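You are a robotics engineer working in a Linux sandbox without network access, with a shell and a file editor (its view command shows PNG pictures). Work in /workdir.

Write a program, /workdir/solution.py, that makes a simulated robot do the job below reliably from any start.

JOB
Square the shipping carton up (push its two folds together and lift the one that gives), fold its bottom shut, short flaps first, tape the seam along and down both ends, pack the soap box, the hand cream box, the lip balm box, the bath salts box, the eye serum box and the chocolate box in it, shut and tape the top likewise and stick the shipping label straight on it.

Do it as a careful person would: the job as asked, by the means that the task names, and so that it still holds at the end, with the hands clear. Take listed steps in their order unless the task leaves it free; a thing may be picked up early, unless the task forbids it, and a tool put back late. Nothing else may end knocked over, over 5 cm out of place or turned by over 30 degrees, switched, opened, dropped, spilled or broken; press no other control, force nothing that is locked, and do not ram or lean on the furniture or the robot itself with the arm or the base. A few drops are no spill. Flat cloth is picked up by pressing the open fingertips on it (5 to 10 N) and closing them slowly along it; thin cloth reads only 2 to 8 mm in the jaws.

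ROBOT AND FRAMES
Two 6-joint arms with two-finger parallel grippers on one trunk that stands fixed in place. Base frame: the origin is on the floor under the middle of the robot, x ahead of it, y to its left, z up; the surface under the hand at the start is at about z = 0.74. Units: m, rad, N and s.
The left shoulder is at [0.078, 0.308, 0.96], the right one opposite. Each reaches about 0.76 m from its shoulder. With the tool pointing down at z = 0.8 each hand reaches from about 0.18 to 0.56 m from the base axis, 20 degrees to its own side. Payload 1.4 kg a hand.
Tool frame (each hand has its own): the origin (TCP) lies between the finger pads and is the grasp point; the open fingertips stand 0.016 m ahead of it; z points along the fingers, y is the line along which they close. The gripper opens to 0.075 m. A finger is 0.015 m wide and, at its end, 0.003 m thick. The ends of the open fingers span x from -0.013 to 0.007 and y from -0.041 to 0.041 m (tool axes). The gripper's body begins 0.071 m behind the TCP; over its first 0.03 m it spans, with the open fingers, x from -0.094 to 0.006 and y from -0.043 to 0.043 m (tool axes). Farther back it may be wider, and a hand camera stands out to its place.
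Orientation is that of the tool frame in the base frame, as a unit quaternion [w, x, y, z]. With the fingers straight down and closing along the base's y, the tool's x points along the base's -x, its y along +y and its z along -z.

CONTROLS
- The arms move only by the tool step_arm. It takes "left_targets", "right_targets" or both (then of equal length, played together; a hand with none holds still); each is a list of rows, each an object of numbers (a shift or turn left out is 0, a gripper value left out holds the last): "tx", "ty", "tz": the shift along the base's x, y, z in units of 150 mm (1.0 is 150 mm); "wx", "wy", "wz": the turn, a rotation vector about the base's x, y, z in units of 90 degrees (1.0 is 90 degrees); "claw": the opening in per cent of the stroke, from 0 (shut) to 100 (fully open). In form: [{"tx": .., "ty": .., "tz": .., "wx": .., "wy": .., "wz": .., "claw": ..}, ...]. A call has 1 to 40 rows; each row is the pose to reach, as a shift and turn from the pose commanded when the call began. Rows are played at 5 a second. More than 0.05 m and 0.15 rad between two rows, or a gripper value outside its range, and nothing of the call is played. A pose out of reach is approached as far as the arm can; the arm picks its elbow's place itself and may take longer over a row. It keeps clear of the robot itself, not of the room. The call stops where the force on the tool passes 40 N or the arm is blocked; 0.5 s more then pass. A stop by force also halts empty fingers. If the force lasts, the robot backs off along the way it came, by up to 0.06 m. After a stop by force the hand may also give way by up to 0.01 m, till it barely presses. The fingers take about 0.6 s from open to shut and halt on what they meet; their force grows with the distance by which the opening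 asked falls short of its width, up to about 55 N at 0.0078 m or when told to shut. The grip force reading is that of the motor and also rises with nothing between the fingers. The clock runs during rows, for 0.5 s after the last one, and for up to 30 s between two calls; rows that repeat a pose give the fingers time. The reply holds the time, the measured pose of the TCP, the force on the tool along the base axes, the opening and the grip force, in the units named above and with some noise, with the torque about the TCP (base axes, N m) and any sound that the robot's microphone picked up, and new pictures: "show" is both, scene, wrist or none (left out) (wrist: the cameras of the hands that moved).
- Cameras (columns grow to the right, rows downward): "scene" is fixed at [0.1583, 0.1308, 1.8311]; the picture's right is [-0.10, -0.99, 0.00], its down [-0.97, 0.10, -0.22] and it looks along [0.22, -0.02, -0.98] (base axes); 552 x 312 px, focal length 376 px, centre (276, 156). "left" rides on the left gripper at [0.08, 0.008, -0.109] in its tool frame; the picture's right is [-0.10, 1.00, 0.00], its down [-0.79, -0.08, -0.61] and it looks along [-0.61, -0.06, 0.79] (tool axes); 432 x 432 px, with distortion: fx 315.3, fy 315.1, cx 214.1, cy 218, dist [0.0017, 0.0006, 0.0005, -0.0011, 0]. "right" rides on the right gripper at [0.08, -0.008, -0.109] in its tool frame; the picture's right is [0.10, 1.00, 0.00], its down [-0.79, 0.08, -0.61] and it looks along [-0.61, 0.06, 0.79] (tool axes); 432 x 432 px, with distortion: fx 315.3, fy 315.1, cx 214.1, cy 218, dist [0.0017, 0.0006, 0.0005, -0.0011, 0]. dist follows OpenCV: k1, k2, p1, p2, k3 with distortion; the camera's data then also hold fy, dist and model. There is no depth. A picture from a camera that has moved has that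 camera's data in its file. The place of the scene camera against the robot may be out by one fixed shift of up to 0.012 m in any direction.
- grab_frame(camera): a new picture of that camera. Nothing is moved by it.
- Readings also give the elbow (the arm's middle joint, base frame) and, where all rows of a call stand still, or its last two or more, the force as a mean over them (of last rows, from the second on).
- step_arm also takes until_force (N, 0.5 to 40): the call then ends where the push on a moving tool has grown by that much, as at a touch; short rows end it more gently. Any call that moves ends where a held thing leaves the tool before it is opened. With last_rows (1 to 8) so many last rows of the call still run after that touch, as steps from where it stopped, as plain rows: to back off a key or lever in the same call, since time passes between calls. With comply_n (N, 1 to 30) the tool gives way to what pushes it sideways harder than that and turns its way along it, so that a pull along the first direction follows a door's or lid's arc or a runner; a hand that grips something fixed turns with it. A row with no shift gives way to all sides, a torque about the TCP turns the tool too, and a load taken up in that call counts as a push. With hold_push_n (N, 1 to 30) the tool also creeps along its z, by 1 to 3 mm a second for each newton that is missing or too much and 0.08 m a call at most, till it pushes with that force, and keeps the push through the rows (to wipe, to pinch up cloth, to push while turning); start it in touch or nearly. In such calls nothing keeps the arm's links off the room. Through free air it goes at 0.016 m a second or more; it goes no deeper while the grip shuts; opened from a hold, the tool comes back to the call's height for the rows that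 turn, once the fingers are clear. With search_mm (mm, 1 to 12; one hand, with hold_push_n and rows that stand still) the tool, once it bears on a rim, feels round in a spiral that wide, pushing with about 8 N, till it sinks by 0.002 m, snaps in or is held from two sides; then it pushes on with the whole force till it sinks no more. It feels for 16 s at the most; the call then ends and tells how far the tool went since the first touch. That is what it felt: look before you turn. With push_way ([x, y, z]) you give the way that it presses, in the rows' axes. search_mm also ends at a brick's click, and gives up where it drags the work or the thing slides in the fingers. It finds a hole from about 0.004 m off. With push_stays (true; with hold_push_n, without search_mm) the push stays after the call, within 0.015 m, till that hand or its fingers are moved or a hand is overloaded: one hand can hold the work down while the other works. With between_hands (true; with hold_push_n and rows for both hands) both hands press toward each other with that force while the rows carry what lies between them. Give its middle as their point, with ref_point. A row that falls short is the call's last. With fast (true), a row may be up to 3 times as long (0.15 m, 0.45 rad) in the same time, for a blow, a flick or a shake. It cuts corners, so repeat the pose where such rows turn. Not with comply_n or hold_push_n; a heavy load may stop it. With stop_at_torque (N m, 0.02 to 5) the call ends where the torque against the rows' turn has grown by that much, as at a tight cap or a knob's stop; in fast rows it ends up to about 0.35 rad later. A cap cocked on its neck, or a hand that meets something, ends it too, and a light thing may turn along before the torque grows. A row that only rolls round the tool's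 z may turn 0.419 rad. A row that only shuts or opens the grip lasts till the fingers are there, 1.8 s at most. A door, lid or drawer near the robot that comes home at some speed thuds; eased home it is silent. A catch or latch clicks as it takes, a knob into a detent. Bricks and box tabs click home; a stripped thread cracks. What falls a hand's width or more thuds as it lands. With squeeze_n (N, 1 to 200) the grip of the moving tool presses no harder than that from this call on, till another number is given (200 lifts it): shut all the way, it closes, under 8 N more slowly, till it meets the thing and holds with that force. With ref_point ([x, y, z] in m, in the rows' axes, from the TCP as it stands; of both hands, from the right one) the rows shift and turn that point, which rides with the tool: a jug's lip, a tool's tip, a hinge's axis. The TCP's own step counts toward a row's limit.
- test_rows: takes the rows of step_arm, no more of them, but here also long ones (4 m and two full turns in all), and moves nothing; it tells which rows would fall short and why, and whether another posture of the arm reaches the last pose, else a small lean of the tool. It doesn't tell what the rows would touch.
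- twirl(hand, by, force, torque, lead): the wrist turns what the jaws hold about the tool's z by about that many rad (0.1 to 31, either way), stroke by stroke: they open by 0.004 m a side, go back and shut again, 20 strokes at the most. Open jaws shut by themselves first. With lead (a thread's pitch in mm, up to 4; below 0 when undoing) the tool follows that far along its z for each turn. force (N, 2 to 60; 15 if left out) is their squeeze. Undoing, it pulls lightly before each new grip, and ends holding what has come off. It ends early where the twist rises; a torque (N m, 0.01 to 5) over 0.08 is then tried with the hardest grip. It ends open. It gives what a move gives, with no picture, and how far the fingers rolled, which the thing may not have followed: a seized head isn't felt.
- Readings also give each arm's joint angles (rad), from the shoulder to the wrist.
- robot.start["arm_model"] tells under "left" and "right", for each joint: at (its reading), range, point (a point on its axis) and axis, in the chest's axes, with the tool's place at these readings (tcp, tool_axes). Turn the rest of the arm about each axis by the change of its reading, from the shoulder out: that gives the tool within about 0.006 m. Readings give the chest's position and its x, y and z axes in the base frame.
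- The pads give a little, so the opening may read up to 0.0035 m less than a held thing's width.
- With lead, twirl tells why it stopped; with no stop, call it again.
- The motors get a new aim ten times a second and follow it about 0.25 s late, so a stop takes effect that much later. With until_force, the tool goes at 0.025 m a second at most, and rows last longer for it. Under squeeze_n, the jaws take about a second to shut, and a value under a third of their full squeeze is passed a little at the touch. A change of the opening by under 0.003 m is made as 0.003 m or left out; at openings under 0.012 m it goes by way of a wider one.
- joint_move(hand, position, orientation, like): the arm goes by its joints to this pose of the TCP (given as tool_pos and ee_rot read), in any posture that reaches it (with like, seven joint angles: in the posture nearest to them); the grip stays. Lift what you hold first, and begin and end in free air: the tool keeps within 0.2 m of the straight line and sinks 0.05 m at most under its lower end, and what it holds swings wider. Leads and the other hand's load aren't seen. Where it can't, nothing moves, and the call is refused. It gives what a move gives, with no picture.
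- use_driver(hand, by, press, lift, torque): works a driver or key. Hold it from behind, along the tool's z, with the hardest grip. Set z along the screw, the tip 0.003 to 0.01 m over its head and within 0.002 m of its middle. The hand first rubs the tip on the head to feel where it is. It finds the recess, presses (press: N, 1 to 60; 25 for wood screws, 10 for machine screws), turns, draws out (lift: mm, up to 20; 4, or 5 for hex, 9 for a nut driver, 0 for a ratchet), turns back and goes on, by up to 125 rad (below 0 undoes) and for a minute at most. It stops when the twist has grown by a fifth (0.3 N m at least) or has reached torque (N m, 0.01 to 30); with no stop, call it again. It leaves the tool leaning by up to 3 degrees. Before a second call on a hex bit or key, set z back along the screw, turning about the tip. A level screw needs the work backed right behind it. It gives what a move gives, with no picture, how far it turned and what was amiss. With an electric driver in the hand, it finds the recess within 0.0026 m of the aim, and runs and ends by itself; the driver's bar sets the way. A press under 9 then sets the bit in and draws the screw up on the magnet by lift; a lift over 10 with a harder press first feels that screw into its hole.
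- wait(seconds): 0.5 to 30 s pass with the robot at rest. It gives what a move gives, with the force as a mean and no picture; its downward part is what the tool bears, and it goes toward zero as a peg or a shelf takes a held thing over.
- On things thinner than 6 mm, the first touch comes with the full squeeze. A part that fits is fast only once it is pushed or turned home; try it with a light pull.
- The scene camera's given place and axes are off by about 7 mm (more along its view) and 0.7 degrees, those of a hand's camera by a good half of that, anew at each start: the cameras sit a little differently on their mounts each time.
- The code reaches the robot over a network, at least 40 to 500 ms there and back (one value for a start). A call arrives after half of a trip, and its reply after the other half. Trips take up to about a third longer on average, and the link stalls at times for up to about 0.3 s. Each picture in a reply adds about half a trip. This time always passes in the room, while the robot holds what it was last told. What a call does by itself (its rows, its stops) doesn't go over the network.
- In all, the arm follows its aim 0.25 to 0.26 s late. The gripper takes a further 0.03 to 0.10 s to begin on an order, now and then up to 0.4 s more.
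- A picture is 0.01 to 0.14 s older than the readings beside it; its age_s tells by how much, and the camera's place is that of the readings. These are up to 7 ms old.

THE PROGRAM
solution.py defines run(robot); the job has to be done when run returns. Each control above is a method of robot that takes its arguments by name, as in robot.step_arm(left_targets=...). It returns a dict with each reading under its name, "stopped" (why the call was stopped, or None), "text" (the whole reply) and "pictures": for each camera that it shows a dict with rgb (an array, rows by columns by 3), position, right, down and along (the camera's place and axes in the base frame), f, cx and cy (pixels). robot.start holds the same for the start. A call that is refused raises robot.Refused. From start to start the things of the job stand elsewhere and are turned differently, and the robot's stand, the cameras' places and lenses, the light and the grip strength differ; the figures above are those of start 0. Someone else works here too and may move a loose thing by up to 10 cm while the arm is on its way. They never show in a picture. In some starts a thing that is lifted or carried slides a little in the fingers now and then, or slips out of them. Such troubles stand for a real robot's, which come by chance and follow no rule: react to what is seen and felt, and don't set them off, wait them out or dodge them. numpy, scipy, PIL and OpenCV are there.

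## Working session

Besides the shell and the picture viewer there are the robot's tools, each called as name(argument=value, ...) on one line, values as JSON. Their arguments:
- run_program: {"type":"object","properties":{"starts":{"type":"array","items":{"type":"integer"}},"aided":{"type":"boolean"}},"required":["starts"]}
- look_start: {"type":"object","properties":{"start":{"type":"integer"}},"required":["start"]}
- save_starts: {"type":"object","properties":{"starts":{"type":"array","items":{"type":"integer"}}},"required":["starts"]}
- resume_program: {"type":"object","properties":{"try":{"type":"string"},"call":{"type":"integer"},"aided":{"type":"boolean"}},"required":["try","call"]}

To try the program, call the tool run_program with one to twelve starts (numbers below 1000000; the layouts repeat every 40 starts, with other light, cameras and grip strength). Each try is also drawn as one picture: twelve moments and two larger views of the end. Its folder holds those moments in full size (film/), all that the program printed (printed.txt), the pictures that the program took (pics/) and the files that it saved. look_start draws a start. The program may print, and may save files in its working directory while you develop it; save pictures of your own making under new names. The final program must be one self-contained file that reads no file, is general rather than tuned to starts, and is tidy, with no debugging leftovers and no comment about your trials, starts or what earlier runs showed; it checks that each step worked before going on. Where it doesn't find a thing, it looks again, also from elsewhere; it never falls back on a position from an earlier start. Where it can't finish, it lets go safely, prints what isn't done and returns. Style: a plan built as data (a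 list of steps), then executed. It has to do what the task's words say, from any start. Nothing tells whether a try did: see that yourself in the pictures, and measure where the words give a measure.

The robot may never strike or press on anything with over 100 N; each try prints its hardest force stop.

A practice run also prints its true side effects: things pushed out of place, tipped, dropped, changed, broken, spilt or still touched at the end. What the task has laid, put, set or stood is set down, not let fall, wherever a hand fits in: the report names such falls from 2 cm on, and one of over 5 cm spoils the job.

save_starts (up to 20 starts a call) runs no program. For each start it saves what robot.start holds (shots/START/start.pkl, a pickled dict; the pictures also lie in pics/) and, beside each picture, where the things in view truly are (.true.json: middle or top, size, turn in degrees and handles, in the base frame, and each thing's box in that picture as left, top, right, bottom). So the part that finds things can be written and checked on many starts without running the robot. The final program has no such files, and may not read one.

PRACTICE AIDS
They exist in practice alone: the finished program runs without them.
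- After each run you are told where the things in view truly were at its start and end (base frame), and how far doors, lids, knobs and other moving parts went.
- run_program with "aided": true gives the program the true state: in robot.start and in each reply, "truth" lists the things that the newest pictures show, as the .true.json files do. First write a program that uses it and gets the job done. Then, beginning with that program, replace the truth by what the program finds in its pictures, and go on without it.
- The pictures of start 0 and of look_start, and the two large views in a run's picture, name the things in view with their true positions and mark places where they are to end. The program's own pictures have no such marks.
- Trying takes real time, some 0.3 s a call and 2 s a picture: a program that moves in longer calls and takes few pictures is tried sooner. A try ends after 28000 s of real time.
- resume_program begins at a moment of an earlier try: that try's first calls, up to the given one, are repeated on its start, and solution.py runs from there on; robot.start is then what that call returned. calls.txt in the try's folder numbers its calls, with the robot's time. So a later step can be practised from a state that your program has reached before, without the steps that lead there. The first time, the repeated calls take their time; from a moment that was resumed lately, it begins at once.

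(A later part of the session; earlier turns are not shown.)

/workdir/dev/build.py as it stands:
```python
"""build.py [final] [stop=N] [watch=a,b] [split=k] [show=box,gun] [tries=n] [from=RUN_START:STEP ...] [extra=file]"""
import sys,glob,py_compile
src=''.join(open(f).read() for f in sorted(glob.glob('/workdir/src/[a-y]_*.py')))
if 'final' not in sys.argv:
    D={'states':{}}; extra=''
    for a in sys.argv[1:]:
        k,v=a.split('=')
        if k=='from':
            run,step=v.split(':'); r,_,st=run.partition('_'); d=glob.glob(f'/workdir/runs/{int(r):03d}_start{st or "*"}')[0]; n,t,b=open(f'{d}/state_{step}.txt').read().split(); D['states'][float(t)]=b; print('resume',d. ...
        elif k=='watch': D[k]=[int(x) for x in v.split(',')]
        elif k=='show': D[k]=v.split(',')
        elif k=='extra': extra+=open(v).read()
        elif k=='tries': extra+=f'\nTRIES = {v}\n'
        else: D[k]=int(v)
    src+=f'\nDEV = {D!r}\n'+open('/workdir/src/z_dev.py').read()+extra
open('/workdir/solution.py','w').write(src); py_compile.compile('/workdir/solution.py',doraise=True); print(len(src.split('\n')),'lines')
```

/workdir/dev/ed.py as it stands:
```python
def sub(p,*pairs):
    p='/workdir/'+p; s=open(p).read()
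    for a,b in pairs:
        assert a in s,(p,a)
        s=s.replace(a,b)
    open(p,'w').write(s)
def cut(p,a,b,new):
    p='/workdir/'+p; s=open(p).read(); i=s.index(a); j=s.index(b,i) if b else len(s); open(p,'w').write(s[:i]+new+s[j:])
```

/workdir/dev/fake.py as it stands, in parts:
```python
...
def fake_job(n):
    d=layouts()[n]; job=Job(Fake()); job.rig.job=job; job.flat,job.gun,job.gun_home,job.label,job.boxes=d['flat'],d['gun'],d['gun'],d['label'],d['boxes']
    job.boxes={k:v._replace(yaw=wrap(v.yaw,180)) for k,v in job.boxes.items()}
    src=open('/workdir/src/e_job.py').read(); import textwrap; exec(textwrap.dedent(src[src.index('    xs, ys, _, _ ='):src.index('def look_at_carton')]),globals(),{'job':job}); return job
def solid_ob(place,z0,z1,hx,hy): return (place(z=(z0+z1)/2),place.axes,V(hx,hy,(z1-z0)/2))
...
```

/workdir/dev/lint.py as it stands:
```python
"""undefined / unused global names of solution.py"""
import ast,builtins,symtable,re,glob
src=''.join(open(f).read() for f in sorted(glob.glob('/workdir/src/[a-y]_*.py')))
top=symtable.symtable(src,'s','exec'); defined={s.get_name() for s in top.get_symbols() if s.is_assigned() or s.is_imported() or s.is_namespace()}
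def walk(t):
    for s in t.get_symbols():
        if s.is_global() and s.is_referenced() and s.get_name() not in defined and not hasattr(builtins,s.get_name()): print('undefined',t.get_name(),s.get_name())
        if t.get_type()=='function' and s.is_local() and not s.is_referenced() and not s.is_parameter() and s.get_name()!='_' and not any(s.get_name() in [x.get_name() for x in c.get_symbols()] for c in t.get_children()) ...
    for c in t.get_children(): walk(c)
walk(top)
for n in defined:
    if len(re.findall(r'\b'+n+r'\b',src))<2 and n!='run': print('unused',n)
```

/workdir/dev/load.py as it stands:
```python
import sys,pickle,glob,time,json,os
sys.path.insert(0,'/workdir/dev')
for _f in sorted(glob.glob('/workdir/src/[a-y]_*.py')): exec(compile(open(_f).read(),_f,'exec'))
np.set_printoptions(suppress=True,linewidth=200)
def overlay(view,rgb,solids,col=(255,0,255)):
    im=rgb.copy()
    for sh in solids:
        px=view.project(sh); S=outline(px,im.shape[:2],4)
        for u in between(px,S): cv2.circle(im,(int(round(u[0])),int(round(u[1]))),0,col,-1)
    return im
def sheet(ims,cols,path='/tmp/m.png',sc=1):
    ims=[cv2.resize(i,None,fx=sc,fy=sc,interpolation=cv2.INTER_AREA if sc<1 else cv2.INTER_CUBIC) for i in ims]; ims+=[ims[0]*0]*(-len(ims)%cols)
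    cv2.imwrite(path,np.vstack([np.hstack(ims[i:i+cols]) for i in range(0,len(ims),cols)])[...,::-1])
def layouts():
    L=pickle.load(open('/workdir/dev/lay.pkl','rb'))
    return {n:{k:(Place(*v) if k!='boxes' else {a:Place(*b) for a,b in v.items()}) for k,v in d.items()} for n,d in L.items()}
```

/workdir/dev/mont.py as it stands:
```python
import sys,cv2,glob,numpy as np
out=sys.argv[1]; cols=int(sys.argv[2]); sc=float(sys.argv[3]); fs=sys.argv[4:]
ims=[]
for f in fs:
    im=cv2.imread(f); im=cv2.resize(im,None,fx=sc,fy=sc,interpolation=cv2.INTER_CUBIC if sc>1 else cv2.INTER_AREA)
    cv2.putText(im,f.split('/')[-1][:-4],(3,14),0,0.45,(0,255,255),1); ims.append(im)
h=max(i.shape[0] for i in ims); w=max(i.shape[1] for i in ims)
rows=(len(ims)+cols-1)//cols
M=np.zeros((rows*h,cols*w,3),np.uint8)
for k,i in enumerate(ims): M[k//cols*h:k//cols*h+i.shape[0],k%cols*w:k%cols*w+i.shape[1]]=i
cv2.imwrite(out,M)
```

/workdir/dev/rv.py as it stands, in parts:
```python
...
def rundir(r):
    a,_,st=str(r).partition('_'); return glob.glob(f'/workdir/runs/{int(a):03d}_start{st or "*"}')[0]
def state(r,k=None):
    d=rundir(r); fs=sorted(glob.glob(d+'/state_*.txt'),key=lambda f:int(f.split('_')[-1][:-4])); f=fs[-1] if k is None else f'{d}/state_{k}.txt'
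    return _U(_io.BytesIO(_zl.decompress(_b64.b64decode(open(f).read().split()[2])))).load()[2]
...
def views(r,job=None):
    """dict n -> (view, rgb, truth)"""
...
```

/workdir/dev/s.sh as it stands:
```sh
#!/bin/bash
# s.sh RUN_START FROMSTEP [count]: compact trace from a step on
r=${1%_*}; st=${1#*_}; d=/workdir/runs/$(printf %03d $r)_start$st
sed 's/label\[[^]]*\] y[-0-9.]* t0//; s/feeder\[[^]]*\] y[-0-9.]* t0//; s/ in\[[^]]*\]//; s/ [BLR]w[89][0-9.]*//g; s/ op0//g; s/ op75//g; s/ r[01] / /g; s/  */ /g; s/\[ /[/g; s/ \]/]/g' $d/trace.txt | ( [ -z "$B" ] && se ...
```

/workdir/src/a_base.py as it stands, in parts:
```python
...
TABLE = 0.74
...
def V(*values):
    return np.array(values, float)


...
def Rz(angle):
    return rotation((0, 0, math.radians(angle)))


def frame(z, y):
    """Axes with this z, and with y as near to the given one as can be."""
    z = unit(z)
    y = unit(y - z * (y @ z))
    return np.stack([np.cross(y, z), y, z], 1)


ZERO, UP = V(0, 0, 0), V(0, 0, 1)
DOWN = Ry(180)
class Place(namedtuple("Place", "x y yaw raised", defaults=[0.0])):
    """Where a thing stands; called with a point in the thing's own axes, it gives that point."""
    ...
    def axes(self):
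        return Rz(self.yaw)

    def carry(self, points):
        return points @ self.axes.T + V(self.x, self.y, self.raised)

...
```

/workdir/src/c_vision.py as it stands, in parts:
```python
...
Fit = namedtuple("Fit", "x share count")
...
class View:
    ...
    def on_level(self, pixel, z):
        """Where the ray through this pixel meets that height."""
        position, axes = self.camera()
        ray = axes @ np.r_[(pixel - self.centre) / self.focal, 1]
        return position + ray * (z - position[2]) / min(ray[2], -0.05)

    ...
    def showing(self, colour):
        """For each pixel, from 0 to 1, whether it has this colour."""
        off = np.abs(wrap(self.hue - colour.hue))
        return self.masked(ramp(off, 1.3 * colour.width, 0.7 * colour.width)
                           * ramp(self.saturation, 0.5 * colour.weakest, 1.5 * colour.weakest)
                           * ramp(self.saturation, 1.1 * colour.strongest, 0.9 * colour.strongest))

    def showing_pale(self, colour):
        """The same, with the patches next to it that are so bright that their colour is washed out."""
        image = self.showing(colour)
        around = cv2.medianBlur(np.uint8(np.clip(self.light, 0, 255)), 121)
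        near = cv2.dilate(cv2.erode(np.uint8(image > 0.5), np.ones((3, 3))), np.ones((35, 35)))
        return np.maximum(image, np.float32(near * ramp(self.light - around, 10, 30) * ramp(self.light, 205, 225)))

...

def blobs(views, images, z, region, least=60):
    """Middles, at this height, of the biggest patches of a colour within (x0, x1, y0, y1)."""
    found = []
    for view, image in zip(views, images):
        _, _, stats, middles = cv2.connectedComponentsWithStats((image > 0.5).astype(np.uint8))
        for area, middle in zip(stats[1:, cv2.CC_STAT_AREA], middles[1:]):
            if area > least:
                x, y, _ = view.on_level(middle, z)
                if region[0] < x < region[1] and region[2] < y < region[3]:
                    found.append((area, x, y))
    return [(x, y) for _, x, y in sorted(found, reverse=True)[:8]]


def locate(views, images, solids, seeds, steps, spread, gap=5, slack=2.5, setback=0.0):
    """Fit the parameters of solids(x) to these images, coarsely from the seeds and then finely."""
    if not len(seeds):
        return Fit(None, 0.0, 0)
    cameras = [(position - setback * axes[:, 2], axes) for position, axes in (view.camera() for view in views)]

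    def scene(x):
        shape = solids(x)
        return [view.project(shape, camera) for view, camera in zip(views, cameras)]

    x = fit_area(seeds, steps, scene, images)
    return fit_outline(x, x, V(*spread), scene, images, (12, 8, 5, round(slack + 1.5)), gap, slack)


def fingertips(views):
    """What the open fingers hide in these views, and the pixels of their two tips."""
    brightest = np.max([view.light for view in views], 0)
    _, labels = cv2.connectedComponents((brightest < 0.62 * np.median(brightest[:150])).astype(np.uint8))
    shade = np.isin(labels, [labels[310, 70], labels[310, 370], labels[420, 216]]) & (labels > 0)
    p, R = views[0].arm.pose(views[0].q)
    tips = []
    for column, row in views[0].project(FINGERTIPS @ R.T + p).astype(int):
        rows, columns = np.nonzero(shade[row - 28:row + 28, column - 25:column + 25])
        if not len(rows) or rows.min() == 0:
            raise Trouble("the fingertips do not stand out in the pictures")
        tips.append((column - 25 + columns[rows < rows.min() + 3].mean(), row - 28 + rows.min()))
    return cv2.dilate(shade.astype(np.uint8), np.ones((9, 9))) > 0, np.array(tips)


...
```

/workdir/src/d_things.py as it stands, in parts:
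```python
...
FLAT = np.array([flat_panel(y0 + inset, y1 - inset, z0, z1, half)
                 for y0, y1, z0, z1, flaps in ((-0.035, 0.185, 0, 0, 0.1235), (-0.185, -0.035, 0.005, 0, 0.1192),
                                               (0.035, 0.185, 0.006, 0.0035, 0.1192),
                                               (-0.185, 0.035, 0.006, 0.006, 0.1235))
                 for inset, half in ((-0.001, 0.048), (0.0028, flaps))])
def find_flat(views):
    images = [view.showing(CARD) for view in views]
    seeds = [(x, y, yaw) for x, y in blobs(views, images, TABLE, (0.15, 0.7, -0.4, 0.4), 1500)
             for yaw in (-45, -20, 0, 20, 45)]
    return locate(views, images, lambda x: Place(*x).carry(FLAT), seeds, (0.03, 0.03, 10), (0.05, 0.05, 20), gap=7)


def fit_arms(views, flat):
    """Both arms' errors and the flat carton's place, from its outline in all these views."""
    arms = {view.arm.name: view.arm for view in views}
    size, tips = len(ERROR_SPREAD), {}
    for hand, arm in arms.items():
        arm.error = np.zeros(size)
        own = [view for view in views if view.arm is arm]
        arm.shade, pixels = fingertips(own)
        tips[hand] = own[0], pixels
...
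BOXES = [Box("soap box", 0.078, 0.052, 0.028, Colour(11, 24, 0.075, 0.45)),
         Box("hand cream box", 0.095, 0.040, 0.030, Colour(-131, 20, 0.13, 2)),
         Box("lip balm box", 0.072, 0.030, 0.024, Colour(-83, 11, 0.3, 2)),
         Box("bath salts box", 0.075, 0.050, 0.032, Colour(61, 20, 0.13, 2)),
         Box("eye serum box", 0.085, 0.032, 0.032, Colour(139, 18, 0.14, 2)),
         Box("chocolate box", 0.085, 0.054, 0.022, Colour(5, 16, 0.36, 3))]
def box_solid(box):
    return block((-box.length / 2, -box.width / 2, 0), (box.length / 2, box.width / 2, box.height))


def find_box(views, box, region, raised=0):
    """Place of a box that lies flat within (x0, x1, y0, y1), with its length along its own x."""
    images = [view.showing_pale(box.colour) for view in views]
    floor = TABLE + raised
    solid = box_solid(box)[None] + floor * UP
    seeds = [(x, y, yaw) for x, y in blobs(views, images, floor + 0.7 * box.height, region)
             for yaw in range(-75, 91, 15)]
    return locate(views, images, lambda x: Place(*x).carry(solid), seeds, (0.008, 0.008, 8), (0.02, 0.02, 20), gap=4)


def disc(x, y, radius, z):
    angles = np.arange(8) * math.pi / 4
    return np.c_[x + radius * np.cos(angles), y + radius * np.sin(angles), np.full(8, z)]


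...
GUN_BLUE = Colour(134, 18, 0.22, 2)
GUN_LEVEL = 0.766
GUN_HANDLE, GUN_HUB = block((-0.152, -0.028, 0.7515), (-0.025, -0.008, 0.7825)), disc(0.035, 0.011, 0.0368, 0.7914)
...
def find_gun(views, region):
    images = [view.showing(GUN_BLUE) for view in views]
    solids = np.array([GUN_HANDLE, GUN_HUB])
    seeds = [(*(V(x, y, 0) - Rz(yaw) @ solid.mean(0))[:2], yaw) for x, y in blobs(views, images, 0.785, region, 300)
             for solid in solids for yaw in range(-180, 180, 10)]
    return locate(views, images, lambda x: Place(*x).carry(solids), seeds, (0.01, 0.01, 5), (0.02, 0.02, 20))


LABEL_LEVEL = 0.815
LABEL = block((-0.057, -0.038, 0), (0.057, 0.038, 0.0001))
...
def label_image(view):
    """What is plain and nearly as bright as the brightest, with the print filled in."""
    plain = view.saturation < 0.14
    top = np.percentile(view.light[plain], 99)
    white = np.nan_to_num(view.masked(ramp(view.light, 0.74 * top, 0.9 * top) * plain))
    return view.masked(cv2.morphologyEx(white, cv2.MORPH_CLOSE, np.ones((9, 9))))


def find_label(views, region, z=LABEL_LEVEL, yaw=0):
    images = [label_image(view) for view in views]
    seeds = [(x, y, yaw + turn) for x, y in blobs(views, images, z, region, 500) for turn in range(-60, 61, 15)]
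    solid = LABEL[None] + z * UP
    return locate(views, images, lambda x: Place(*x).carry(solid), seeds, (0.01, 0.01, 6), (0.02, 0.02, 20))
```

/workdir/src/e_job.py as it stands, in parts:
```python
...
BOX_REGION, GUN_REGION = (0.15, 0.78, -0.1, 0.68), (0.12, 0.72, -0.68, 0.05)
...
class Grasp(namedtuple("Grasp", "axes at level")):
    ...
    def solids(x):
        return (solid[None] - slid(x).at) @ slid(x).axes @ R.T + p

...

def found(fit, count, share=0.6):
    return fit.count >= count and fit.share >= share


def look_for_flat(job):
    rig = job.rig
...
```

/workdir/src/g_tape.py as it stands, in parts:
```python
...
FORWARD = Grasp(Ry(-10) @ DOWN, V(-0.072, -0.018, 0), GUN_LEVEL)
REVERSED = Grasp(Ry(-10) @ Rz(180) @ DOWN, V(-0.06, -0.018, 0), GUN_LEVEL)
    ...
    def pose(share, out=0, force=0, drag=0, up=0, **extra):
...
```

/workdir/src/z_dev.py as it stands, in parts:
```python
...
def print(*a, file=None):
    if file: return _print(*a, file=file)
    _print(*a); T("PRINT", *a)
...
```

```bash
cd /workdir; F=1 X=1 dev/s.sh 96_53 1 200 | grep -E "fit" | head -48 | awk 'NR%8==0'; cat > /tmp/p.py <<'EOF'
exec(open('/workdir/dev/rv.py').read())
job=state('96_53',1); vs=views('96_53',job); R=[v for n,v in vs.items() if v.arm.name=='right'][6:14]
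ims=[]
for v in R[:4]: ims.append(v.rgb)
for v in R[:4]: ims.append(np.uint8(np.nan_to_num(label_image(v))[...,None].repeat(3,2)*255))
sheet(ims,4,sc=0.6)
print(blobs(R[:3],[label_image(v) for v in R[:3]],LABEL_LEVEL,GUN_REGION,500))
EOF
python3 /tmp/p.py
```

```text
 fit [0.314 -0.532 -0.046] share 0.27 n 26
 fit [0.314 -0.532 -0.046] share 0.27 n 26
 fit [0.324 -0.545 20.503] share 0.05 n 7
 fit [0.293 -0.562 -1.406] share 0.21 n 44
 fit [0.293 -0.562 -1.406] share 0.21 n 44
 fit [0.293 -0.562 -1.406] share 0.21 n 44
[(np.float64(0.373857231734533), np.float64(-0.5553562749035186)), (np.float64(0.5932799495290365), np.float64(-0.5475888545060332)), (np.float64(0.30976699349604897), np.float64(-0.5251902014869535)), (np.float64(0.4758038284250744), np.float64(-0.407236810920646)), (np.float64(0.4637545740739739), np.float64(-0.40896824680873484)), (np.float64(0.6476758702885963), np.float64(-0.5232969118750743)), (np.float64(0.46009434734796306), np.float64(-0.38222562981520175)), (np.float64(0.6770793835368478), np.float64(-0.11462257700402445))]
```

View /tmp/m.png

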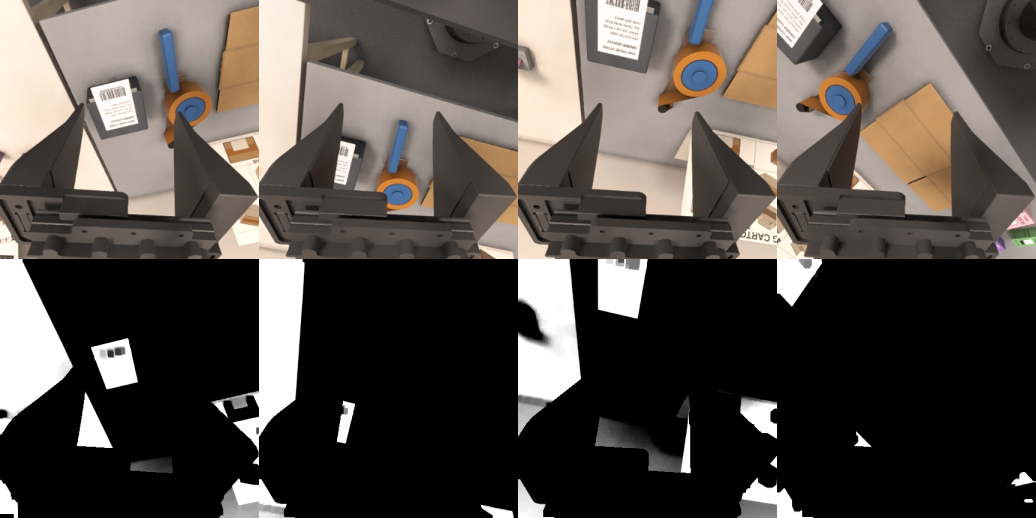

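```bash
cd /workdir; python3 dev/mont.py /tmp/m.png 2 1 $(ls runs/096_start53/film/* | head -1) $(ls runs/096_start84/film/* | head -1); ls runs/096_start53/film | head -20
```

```text
00_0s.png
01_15s.png
02_41s.png
03_59s.png
04_73s.png
05_90s.png
06_110s.png
07_128s.png
08_146s.png
09_165s.png
10_194s.png
11_215s.png
```

View /tmp/m.png

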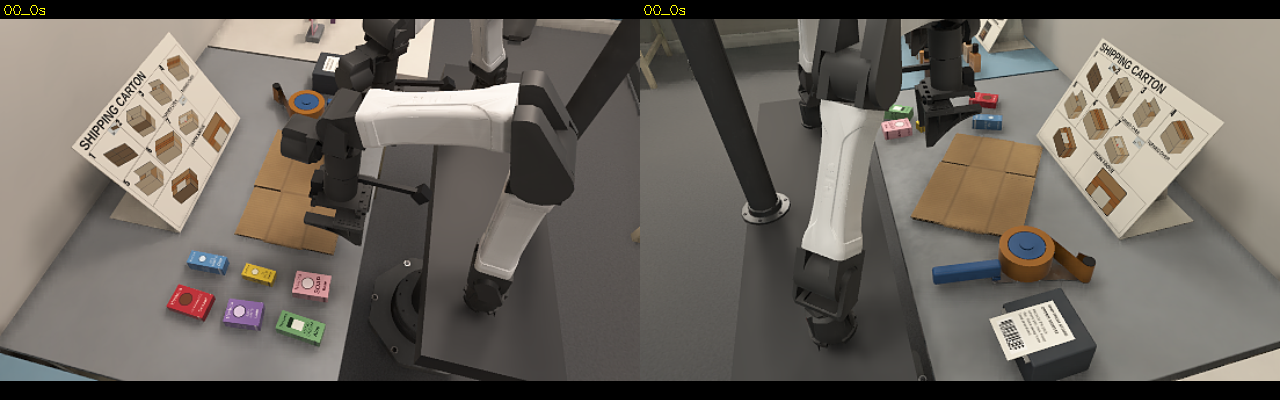

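```bash
cd /workdir; cat > /tmp/e3.py <<'EOF'
exec(open('/workdir/dev/ed.py').read())
cut('src/c_vision.py','def blobs','def locate','''def patches(views, images, z, region, least):
    """Middles, at this height, of the patches of a colour within (x0, x1, y0, y1), the biggest first."""
    every, middles = [], []
    for view, image in zip(views, images):
        _, _, stats, pixels = cv2.connectedComponentsWithStats((image > 0.5).astype(np.uint8))
        every += [(area, *view.on_level(pixel, z)[:2]) for area, pixel in zip(stats[1:, cv2.CC_STAT_AREA], pixels[1:]) if area > least]
    for _, x, y in sorted(every, reverse=True):
        if region[0] < x < region[1] and region[2] < y < region[3] and all(math.dist((x, y), other) > 0.02 for other in middles):
            middles.append((x, y))
    return middles[:20]


''')
sub('src/c_vision.py',('''    if not len(seeds):
        return Fit(None, 0.0, 0)
''',''),('def fingertips(','''def search(views, images, solids, region, yaws, least, gap=5):
    """The place of a rigid thing: each patch of its colour is tried as each of its solids, till one fits well."""
    best, size = Fit(None, 0.0, 0), np.ptp(solids[..., 0])
    for x, y in patches(views, images, solids[..., 2].max(), region, least):
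        seeds = [(*(V(x, y, 0) - Rz(yaw) @ middle)[:2], yaw) for middle in solids.mean(1)[:2] for yaw in yaws]
        fit = locate(views, images, lambda place: Place(*place).carry(solids), seeds, (size / 12, size / 12, 7), (0.02, 0.02, 20), gap)
        best = max(best, fit, key=lambda fit: fit.share * min(fit.count, 60))
        if found(best, 60, 0.8):
            break
    return best


def found(fit, count, share=0.6):
    return fit.count >= count and fit.share >= share


def fingertips('''))
sub('src/e_job.py',('''def found(fit, count, share=0.6):
    return fit.count >= count and fit.share >= share


''',''))
cut('src/d_things.py','    seeds = [(x, y, yaw) for x, y in blobs(views, images, TABLE','def fit_arms','''    seeds = [(x, y, yaw) for x, y in patches(views, images, TABLE, (0.15, 0.7, -0.4, 0.4), 1500) or [(0.45, 0)]
             for yaw in (-45, -20, 0, 20, 45)]
    return locate(views, images, lambda x: Place(*x).carry(FLAT), seeds, (0.03, 0.03, 10), (0.05, 0.05, 20), gap=7)


''')
cut('src/d_things.py','    images = [view.showing_pale(box.colour)','def disc','''    solids = box_solid(box)[None] + (TABLE + raised) * UP
    return search(views, [view.showing_pale(box.colour) for view in views], solids, region, range(-75, 91, 15), 60, gap=4)


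''')
cut('src/d_things.py','    images = [view.showing(GUN_BLUE)','LABEL_LEVEL =','''    return search(views, [view.showing(GUN_BLUE) for view in views], np.array([GUN_HANDLE, GUN_HUB]), region, range(-180, 180, 10), 300)


''')
cut('src/d_things.py','    images = [label_image(view)','\n\n\n' if False else None,'''    return search(views, [label_image(view) for view in views], LABEL[None] + z * UP, region, np.arange(-60, 61, 15) + yaw, 500)


''')
sub('src/c_vision.py',('solids.mean(1)[:2]','solids.mean(1)'))
cut('src/a_base.py','def frame(z, y)','ZERO, UP','')
EOF
python3 /tmp/e3.py; sed -i "/unused local/d" dev/lint.py; python3 dev/lint.py; cat > /tmp/p.py <<'EOF'
exec(open('/workdir/dev/rv.py').read())
for r in ('96_53','96_84','93_61','93_70','93_47','93_40'):
    job=state(r,1); vs=views(r,job); n0=int(open(rundir(r)+'/state_1.txt').read().split()[0])
    R=[v for n,v in vs.items() if v.arm.name=='right' and n>n0][:3]; Lf=[v for n,v in vs.items() if v.arm.name=='left' and n>n0][:3]
    t=time.time(); fs=[find_box(Lf,b,BOX_REGION) for b in BOXES]+[find_gun(R,GUN_REGION),find_label(R,GUN_REGION)]
    print(r,'%.1fs'%(time.time()-t),' '.join(f'{V(*f.x[:2]).round(2)}{f.share:.2f}/{f.count}' if f.count else 'none' for f in fs))
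EOF
python3 /tmp/p.py
```

```text
96_53 0.4s [0.39 0.31]0.94/108 [0.39 0.41]1.00/102 [0.51 0.31]1.00/110 [0.51 0.41]0.99/101 [0.63 0.31]1.00/86 [0.64 0.41]1.00/77 [ 0.51 -0.25]0.98/172 [ 0.47 -0.41]1.01/120
96_84 0.5s [0.26 0.38]0.63/50 [0.28 0.47]0.91/107 [0.36 0.39]0.95/81 [0.4  0.49]1.02/86 [0.52 0.34]0.76/99 [0.56 0.48]1.01/100 [ 0.39 -0.17]0.81/70 [ 0.35 -0.36]0.98/122
93_61 0.4s [0.39 0.26]0.83/139 [0.39 0.36]0.99/164 [0.51 0.26]0.99/132 [0.51 0.36]0.99/133 [0.63 0.26]1.00/116 [0.63 0.36]0.93/105 [ 0.51 -0.3 ]1.00/152 [ 0.47 -0.46]1.01/105
93_70 0.4s [0.39 0.36]0.81/51 [0.39 0.46]1.00/66 [0.51 0.36]0.99/87 [0.51 0.46]0.92/97 [0.64 0.36]1.02/56 [0.64 0.46]0.99/84 [ 0.51 -0.2 ]0.85/136 [ 0.47 -0.36]1.00/103
93_47 0.4s [0.38 0.26]0.82/67 [0.4  0.39]1.00/138 [0.49 0.29]0.99/121 [0.5 0.4]1.01/123 [0.62 0.26]0.98/113 [0.65 0.36]1.00/121 [ 0.52 -0.27]0.99/222 [ 0.53 -0.46]0.98/142
93_40 0.5s [0.32 0.37]0.76/64 [0.36 0.52]0.90/83 [0.44 0.34]0.74/109 [0.45 0.44]0.81/128 [0.57 0.31]0.83/96 [0.6  0.46]0.89/99 [ 0.43 -0.22]1.00/152 [ 0.45 -0.37]1.00/86
```

```bash
cd /workdir; python3 dev/build.py show=box,gun,label tries=3
```

```text
2119 lines
```

run_program(starts=[53,84,99], aided=true)

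```text
start 53: the program ran to its end; ended at 1374 s after 526 calls; force stops 0; side effects: none; picture: runs/097_start53/film.png
truly, at the start (base frame, m): shipping carton middle [0.485, 0.11, 0.742], turned -90.0 degrees; soap box middle [0.39, 0.31, 0.754], turned -86.0 degrees; hand cream box middle [0.39, 0.405, 0.755], turned -95.0 degrees; lip balm box middle [0.512, 0.31, 0.752], turned -93.0 degrees; bath salts box middle [0.512, 0.405, 0.756], turned -84.0 degrees; eye serum box middle [0.634, 0.31, 0.756], turned -88.0 degrees; chocolate box middle [0.634, 0.405, 0.751], turned -94.0 degrees; shipping label middle [0.47, -0.41, 0.815], turned -90.0 degrees; shipping carton back bottom flap middle [0.399, -0.04, 0.751], turned to 0.0 degrees (shut 90.0, open 0.0); shipping carton left bottom flap middle [0.403, 0.145, 0.748], turned to 0.0 degrees (shut 90.0, open 0.0); shipping carton front bottom flap middle [0.399, 0.11, 0.742], turned to 0.0 degrees (shut 90.0, open 0.0); shipping carton back wall middle [0.485, -0.04, 0.751], turned to 178.0 degrees (shut 90.0, open 0.0); shipping carton left wall middle [0.485, 0.145, 0.748], turned to 2.0 degrees (shut 90.0, open 0.0); shipping carton left top flap middle [0.567, 0.145, 0.748], turned to 0.0 degrees (shut 90.0, open 0.0); shipping carton back top flap middle [0.571, -0.04, 0.751], turned to 0.0 degrees (shut 90.0, open 0.0); shipping carton front top flap middle [0.571, 0.11, 0.742], turned to 0.0 degrees (shut 90.0, open 0.0)
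truly, at the end (base frame, m): shipping carton middle [0.509, 0.084, 0.79], turned -80.0 degrees; shipping label middle [0.207, -0.256, 1.008], turned 35.0 degrees; shipping carton left top flap middle [0.421, 0.144, 0.834], turned to 90.0 degrees (shut 90.0, open 0.0); shipping carton back top flap middle [0.395, 0.065, 0.838], turned to 90.1 degrees (shut 90.0, open 0.0); shipping carton left wall middle [0.415, 0.182, 0.79], turned to 89.9 degrees (shut 90.0, open 0.0); shipping carton back wall middle [0.357, 0.059, 0.79], turned to 90.1 degrees (shut 90.0, open 0.0); shipping carton front top flap middle [0.471, 0.078, 0.838], turned to 90.3 degrees (shut 90.0, open 0.0); shipping carton right top flap middle [0.445, -0.001, 0.834], turned to 90.0 degrees (shut 90.0, open 0.0); shipping carton right wall middle [0.452, -0.039, 0.79], turned to 89.9 degrees (shut 90.0, open 0.0)
truly, parts that move: shipping carton back bottom flap turns from 90 (shut) to 0 (open) degrees: 0 at the start, -19.2 to 90.3 on the way, 90 at the end; shipping carton left bottom flap turns from 90 (shut) to 0 (open) degrees: 0 at the start, 0 to 139.5 on the way, 89.7 at the end; shipping carton front bottom flap turns from 90 (shut) to 0 (open) degrees: 0 at the start, -1.4 to 90.3 on the way, 90 at the end; shipping carton back wall turns from 90 (shut) to 0 (open) degrees: 178 at the start, 45 to 178 on the way, 90.1 at the end; shipping carton left wall turns from 90 (shut) to 0 (open) degrees: 2 at the start, 2 to 135 on the way, 89.9 at the end; shipping carton left top flap turns from 90 (shut) to 0 (open) degrees: 0 at the start, -108.3 to 135.2 on the way, 90 at the end; shipping carton back top flap turns from 90 (shut) to 0 (open) degrees: 0 at the start, -1.5 to 90.3 on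 the way, 90.1 at the end; shipping carton front top flap turns from 90 (shut) to 0 (open) degrees: 0 at the start, 0 to 90.3 on the way, 90.3 at the end
pack the hand cream box: the move was stopped: stopped in row 6 (left hand): the held thing left the tool; the commanded pose is now the measured one
pack the hand cream box: the hand cream box slipped out
take the label: that did not work
take the label: the label is not to be seen
take the label: the label is not to be seen
FAILED take the label

start 84: the program ran to its end; ended at 731 s after 317 calls; force stops 0; side effects: none; picture: runs/097_start84/film.png
truly, at the start (base frame, m): shipping carton middle [0.471, 0.168, 0.742], turned -122.0 degrees; soap box middle [0.263, 0.379, 0.754], turned -88.0 degrees; shipping carton inside top [0.435, 0.19, 0.818], turned -122.0 degrees; hand cream box middle [0.277, 0.469, 0.755], turned -121.0 degrees; lip balm box middle [0.359, 0.386, 0.752], turned -72.0 degrees; bath salts box middle [0.403, 0.487, 0.756], turned -116.0 degrees; eye serum box middle [0.521, 0.34, 0.756], turned -111.0 degrees; chocolate box middle [0.555, 0.474, 0.751], turned -119.0 degrees; shipping label middle [0.356, -0.36, 0.815], turned -88.0 degrees; shipping carton right bottom flap middle [0.304, 0.053, 0.744], turned to -0.0 degrees (shut 90.0, open 0.0); shipping carton back bottom flap middle [0.319, 0.085, 0.751], turned to 0.0 degrees (shut 90.0, open 0.0); shipping carton right wall middle [0.374, 0.01, 0.744], turned to 2.0 degrees (shut 90.0, open 0.0); shipping carton back wall middle [0.392, 0.04, 0.751], turned to 178.0 degrees (shut 90.0, open 0.0); shipping carton back top flap middle [0.466, -0.005, 0.751], turned to 0.0 degrees (shut 90.0,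 open 0.0); shipping carton left bottom flap middle [0.419, 0.241, 0.748], turned to 0.0 degrees (shut 90.0, open 0.0); shipping carton front bottom flap middle [0.397, 0.213, 0.742], turned to 0.0 degrees (shut 90.0, open 0.0)
truly, at the end (base frame, m): shipping carton middle [0.324, 0.077, 0.79], turned 95.0 degrees; soap box middle [0.263, 0.379, 0.754], turned -88.0 degrees; shipping carton inside top [0.4, 0.084, 0.748], turned 95.0 degrees; lip balm box middle [0.359, 0.386, 0.752], turned -72.0 degrees; bath salts box middle [0.403, 0.487, 0.756], turned -116.0 degrees; eye serum box middle [0.576, 0.461, 0.756], turned -99.0 degrees; chocolate box middle [0.56, 0.507, 0.751], turned -99.0 degrees; shipping label middle [0.356, -0.36, 0.815], turned -88.0 degrees; shipping carton front top flap middle [0.324, 0.077, 0.876], turned to 1.0 degrees (shut 90.0, open 0.0); shipping carton right top flap middle [0.386, 0.233, 0.85], turned to -64.7 degrees (shut 90.0, open 0.0); shipping carton right wall middle [0.39, 0.199, 0.79], turned to 87.4 degrees (shut 90.0, open 0.0); shipping carton left top flap middle [0.415, -0.059, 0.849], turned to -66.9 degrees (shut 90.0, open 0.0); label feeder middle [0.382, -0.359, 0.777], turned -88.0 degrees; shipping carton back top flap middle [0.477, 0.097, 0.876], turned to -0.7 degrees (shut 90.0, open 0.0); shipping carton right bottom flap middle [0.395, 0.161, 0.746], turned to 89.9 degrees (shut 90.0, open 0.0); shipping carton front bottom flap middle [0.362, 0.081, 0.742], turned to 90.2 degrees (shut 90.0, open 0.0)
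truly, parts that move: shipping carton right bottom flap turns from 90 (shut) to 0 (open) degrees: -0 at the start, -0 to 139.2 on the way, 89.9 at the end; shipping carton back bottom flap turns from 90 (shut) to 0 (open) degrees: 0 at the start, -17.6 to 90.3 on the way, 90.2 at the end; shipping carton right wall turns from 90 (shut) to 0 (open) degrees: 2 at the start, 2 to 135 on the way, 87.4 at the end; shipping carton back wall turns from 90 (shut) to 0 (open) degrees: 178 at the start, 45 to 178 on the way, 92.6 at the end; shipping carton back top flap turns from 90 (shut) to 0 (open) degrees: 0 at the start, -3.5 to 1.3 on the way, -0.7 at the end; shipping carton left bottom flap turns from 90 (shut) to 0 (open) degrees: 0 at the start, 0 to 137 on the way, 89.9 at the end; shipping carton front bottom flap turns from 90 (shut) to 0 (open) degrees: 0 at the start, -1.4 to 90.3 on the way, 90.2 at the end; shipping carton left wall turns from 90 (shut) to 0 (open) degrees: 2 at the start, 2 to 135 on the way, 87.4 at the end
square the carton up: the carton does not stand as it should
withdraw: the carton does not stand as it should
pack the soap box: the soap box is not to be seen
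pack the soap box: the soap box is not between the fingers
pack the soap box: the soap box is not between the fingers
FAILED pack the soap box

start 99: the program ran to its end; ended at 925 s after 372 calls; force stops 0; side effects: none; picture: runs/097_start99/film.png
truly, at the start (base frame, m): shipping carton middle [0.385, 0.11, 0.742], turned -90.0 degrees; soap box middle [0.29, 0.31, 0.754], turned -86.0 degrees; shipping carton inside top [0.343, 0.11, 0.818], turned -90.0 degrees; hand cream box middle [0.29, 0.405, 0.755], turned -95.0 degrees; lip balm box middle [0.412, 0.31, 0.752], turned -93.0 degrees; bath salts box middle [0.412, 0.405, 0.756], turned -84.0 degrees; eye serum box middle [0.534, 0.31, 0.756], turned -88.0 degrees; chocolate box middle [0.534, 0.405, 0.751], turned -94.0 degrees; shipping label middle [0.37, -0.41, 0.815], turned -90.0 degrees; shipping carton back bottom flap middle [0.299, -0.04, 0.751], turned to 0.0 degrees (shut 90.0, open 0.0); shipping carton front bottom flap middle [0.299, 0.11, 0.742], turned to 0.0 degrees (shut 90.0, open 0.0); shipping carton left bottom flap middle [0.303, 0.145, 0.748], turned to 0.0 degrees (shut 90.0, open 0.0); shipping carton back wall middle [0.385, -0.04, 0.751], turned to 178.0 degrees (shut 90.0, open 0.0); shipping carton left wall middle [0.385, 0.145, 0.748], turned to 2.0 degrees (shut 90.0, open 0.0); shipping carton back top flap middle [0.471, -0.04, 0.751], turned to 0.0 degrees (shut 90.0, open 0.0); shipping carton front top flap middle [0.471, 0.11, 0.742], turned to 0.0 degrees (shut 90.0, open 0.0)
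truly, at the end (base frame, m): shipping carton middle [0.323, 0.052, 0.79], turned 97.0 degrees; soap box middle [0.43, 0.112, 0.761], turned -173.0 degrees; shipping carton inside top [0.4, 0.061, 0.748], turned 97.0 degrees; hand cream box middle [0.291, 0.319, 0.787], turned -101.0 degrees; lip balm box middle [0.37, 0.483, 0.752], turned -90.0 degrees; bath salts box middle [0.412, 0.405, 0.756], turned -84.0 degrees; eye serum box middle [0.534, 0.31, 0.756], turned -88.0 degrees; chocolate box middle [0.534, 0.405, 0.751], turned -94.0 degrees; shipping label middle [0.37, -0.41, 0.815], turned -90.0 degrees; shipping carton right top flap middle [0.382, 0.206, 0.851], turned to -63.6 degrees (shut 90.0, open 0.0); shipping carton front top flap middle [0.324, 0.052, 0.876], turned to 1.0 degrees (shut 90.0, open 0.0); shipping carton right wall middle [0.386, 0.172, 0.79], turned to 89.8 degrees (shut 90.0, open 0.0); shipping carton left top flap middle [0.418, -0.085, 0.848], turned to -68.1 degrees (shut 90.0, open 0.0); shipping carton back top flap middle [0.477, 0.071, 0.876], turned to -0.9 degrees (shut 90.0, open 0.0); shipping carton right bottom flap middle [0.391, 0.134, 0.746], turned to 89.9 degrees (shut 90.0, open 0.0); shipping carton left wall middle [0.414, -0.05, 0.79], turned to 89.8 degrees (shut 90.0, open 0.0)
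truly, parts that move: shipping carton back bottom flap turns from 90 (shut) to 0 (open) degrees: 0 at the start, -19 to 90.3 on the way, 90.1 at the end; shipping carton front bottom flap turns from 90 (shut) to 0 (open) degrees: 0 at the start, -1.2 to 90.4 on the way, 90.2 at the end; shipping carton left bottom flap turns from 90 (shut) to 0 (open) degrees: 0 at the start, 0 to 140 on the way, 89.9 at the end; shipping carton back wall turns from 90 (shut) to 0 (open) degrees: 178 at the start, 45 to 178 on the way, 90.2 at the end; shipping carton left wall turns from 90 (shut) to 0 (open) degrees: 2 at the start, 2 to 135 on the way, 89.8 at the end; shipping carton back top flap turns from 90 (shut) to 0 (open) degrees: 0 at the start, -4.4 to 1.5 on the way, -0.9 at the end; shipping carton front top flap turns from 90 (shut) to 0 (open) degrees: 0 at the start, -0.5 to 1.3 on the way, 1 at the end; shipping carton right bottom flap turns from 90 (shut) to 0 (open) degrees: -0 at the start, -0 to 138.8 on the way, 89.9 at the end
lay the gun down and inspect the bottom tape: that did not work
pack the hand cream box: the move was stopped: stopped in row 6 (left hand): the held thing left the tool; the commanded pose is now the measured one
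pack the hand cream box: the hand cream box is not to be seen
pack the hand cream box: the hand cream box is not to be seen
FAILED pack the hand cream box
```

```bash
cd /workdir; for s in 53 84 99; do echo "## $s"; grep -E "^====|GRASP|TAPE|PRINT" runs/097_start$s/trace.txt | sed 's/==== \([0-9None]*\) .*/<\1>/; s/  */ /g; s/\[ /[/g; s/GRASP //; s/TAPE /T/' | tr '\n' ' ' | cut -c1-2600; echo; done
```

```text
## 53
<0> <1> <2> <3> <4> <5> <6> <7>  right [-32.8 0. -1.7] -7.7 <8>  right None None <9>  right None None <10>  right None None  right None None  right None None <11>  right None None <12>  right [-2.2 0. 6.8] -10.8  T[1.63 1.63 1.68]  T[2.07 2.11 2.18 2.24 2.27 2.23 2.22]  T[2.23 2.26 2.3 ]  T[2.07 1.99 1.94 2.13 2.26 2.39 2.4 ] <13> <14> <15>  left [4.1 0. -0.2] -1.8 <16> PRINT pack the hand cream box: the move was stopped: stopped in row 6 (left hand): the held thing left the tool; the commanded pose is now the measured one <None> <16> PRINT pack the hand cream box: the hand cream box slipped out <None> <16>  left [3.7 0. -0.1] -0.6 <17>  left [2. 0. 1.9] -1.6 <18>  left [1.7 0. -0.8] -0.8 <19>  left [-0.9 0. 3.7] -1.3  left [4.8 0. 0.1] -0.7 <20>  left [-1.1 0. 1.5] -0.4  left [1.2 0. 1.6] -0.6 <21> <22> <23> <24> <25>  right None None <26>  right None None  right None None  right None None  right None None  right None None <27>  right [11.3 -0. -6.7] -17.4 <28>  right [-2.8 0. 7. ] -6.4  T[1.7 1.75 1.77]  T[2.12 2.11 2.18 2.21 2.22 2.23 2.15]  T[2.53 2.46 2.49]  T[2.12 2.19 2.3 2.38 2.49 2.52 2.55] <29>  right [-40.5 0. 7.2] 0.1 <30> PRINT take the label: that did not work <None> <30> PRINT take the label: the label is not to be seen <None> <30> PRINT take the label: the label is not to be seen <None> PRINT FAILED take the label <None> 

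## 84
<0> <1> <2> <3> PRINT square the carton up: the carton does not stand as it should <None> PRINT withdraw: the carton does not stand as it should <3> <4> <5> <6> <7>  right [-34. 0. 6.8] 0.9 <8> <9>  right None None <10>  right None None  right None None  right None None  right None None <11>  right None None <12>  right None None  T[2.28 2.19 2.22]  T[2.22 2.22 2.27 2.33 2.41 2.24 2.32]  T[1.83 1.81 1.8 ]  T[2.22 2.14 2.08 2.03 1.98 1.94 2.88] <13> <14> <15> PRINT pack the soap box: the soap box is not to be seen <None> <15> PRINT pack the soap box: the soap box is not between the fingers <None> <15> PRINT pack the soap box: the soap box is not between the fingers <None> PRINT FAILED pack the soap box <None> 

## 99
<0> <1> <2>  left [0.2 0. -4.3] -0.8 <3> <4> <5> <6> <7>  right None None <8>  right [10.2 -0. -6. ] -39.4 <9>  right [8.8 -0. -5. ] -41.5 <10>  right [7.4 -0. -3.8] -40.6  right None None  right None None  right None None <11>  right [10.7 -0. -9.5] -34.5 <12>  right None None  T[2.06 2.01 2.05]  T[2.12 2.19 2.22 2.27 2.26 2.26 2.21]  T[0.98 1. 0.98]  T[2.12 2.08 2.05 1.99 1.98 1.97 1.99]  T[2.06 2.07 2.07]  T[2.53 2.61 2.59 2.58 2.5 2.37 2.27]  T[0.99 1. 1. ]  T[2.53 2.56 2.54 2.5 1.99 1.97 1.98]  T[2.2 2.22 2.23]  T[2.53 2.61 2.59 2.59 2.49 2.36 2.34]  T[1. 1. 1.]  T[2.53 2.56 2.54 2.5 1.99 1.97 1.98] PRINT lay the gun down and inspect the bottom tape: that did not work <None> <7> <8> <9>  right None None <10> <11> <12>  right [8.2 -0. -0.9] -22.2  T[2.16 2.12 2.18]  T[2.18 2.24 2.29 2.31 2.3 2.29 2.26]  T[1.97 2. 2.03]  T[2.18 2.14 2.11 0.7 0.64 0.62 0.68]  T[2.15 2.13 2.2 ]  T[2.56 2.6 2.57 2.52 2.51 2.42 2.31]  T[2. 2.01 2.03]  T[2.56 2.53 2.52 2.49 1.5 1.66 1.83] <13> <14> <15>  left [2.8 0. -2.4] -6.4 <16>  left [2.5 0. -2.8] -2.2 PRINT pack the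 hand cream box: the move was stopped: stopped in row 6 (left hand): the held thing left the tool; the commanded pose is now the measured one <None> <16> PRINT pack the hand cream box: the hand cream box is not to be seen <None> <16> PRINT pack the hand cream box: the hand cream box is not to be seen <None> PRINT FAILED pack the hand cream box <None> 
```

```bash
cd /workdir; cat > /tmp/p.py <<'EOF'
exec(open('/workdir/dev/rv.py').read())
import re
def grasp_calls(r):
    out=[]; last=None
    for l in open(rundir(r)+'/trace.txt'):
        m=re.match(r'\[(\d+)\] (left|right) t=',l)
        if m: last=int(m.group(1))
        if 'GRASP' in l: out.append((last,l.split()[1]))
    return out
ims=[]
job=state('97_53'); vs=views('97_53',job); g=[n for n,h in grasp_calls('97_53') if h=='right']; print(g)
for n in g[:3]+[g[7]]:
    v=vs[n]; p,R=v.arm.pose(v.q); G=FORWARD if n==g[0] else REVERSED
    ims.append(overlay(v,v.rgb,[((np.array([GUN_HANDLE,GUN_HUB])-GUN_LEVEL*UP-G.at)@G.axes@R.T+p)]))
job=state('97_53'); g=[n for n,h in grasp_calls('97_53') if h=='left']
for n in g[:4]: ims.append(vs[n].rgb)
sheet(ims,4,sc=0.7)
EOF
python3 /tmp/p.py; X=1 dev/s.sh 97_53 16 22 | sed -E 's/ (soap|lip|bath|eye|chocolate|gun)\[[^]]*\] y[-0-9.]* t[0-9]*//g'
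```

```text
[81, 94, 102, 119, 127, 135, 143, 163, 382, 398, 406, 414, 422, 430, 438, 455, 470]
==== 16 pack the hand cream box
[206] t=586 | l [0.348 0.41 0.913] e[1 -1 -1] F[2 1 1] 
[207] left t=586 C[0.333, 0.046, 0.79] y99 t90 hand[0.39, 0.405, 0.755] y-95.0 t90
[208] t=590 | l [0.366 0.412 0.768] e[1 1 3] F[0 -0 1] op60 
[209] t=591 | l [0.365 0.41 0.765] e[2 1 2] F[-1 -0 -0] op60 
[210] t=594 | l [0.364 0.41 0.763] e[1 1 1] F[1 1 2] op40 
[211] t=595 | l [0.362 0.41 0.791] e[-3 -0 -4] F[-0 -0 -1] op40 
[212] NOTE ['heard: thud', 'stopped in row 6 (left hand): the held thing left the tool; the commanded pose is now the measured one']
[212] t=597 | l [0.365 0.41 0.907] e[5 135 -28] r52 F[-1 -0 -0] op20 stopped in row 6 (left hand): the held thing left the tool; the commanded pose is now the measured one
PRINT pack the hand cream box: the move was stopped: stopped in row 6 (left hand): the held thing left the tool; the commanded pose is now the measured one
==== None withdraw
[213] t=599 | l [0.364 0.409 0.944] e[-1 -1 -4] F[-2 -0 -2] op1 | r [0.233 -0.075 1.051] e[1 -0 -3] F[1 -1 -0] 
[214] t=604 | r [0.185 -0.233 1.061] e[1 0 -1] F[-1 1 -1] 
[217] t=611 | r [0.251 -0.071 1.025] e[-0 -0 2] F[0 0 1] 
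[218] right t=611 C[0.333, 0.046, 0.79] y99 t90 hand[0.385, 0.405, 0.755] y-96.0 t90 bath[0.512, 0.405, 0.756] y-84.0
[219] t=614 | r [0.332 -0.089 1.004] e[0 -0 -0] F[0 1 1] 
[220] right t=614 C[0.333, 0.046, 0.79] y99 t90 hand[0.385, 0.405, 0.755] y-96.0 t90 bath[0.512, 0.405, 0.756] y-84.0
==== 16 pack the hand cream box
[221] t=617 | l [0.375 0.381 0.948] e[-2 1 0] F[3 1 2] op1 
PRINT pack the hand cream box: the hand cream box slipped out
==== None withdraw
[222] t=619 | l [0.369 0.38 0.984] e[-0 -1 -4] F[-1 -0 -1] op13 | r [0.322 -0.104 1.038] e[-0 1 -2] F[-2 -1 -2] 
```

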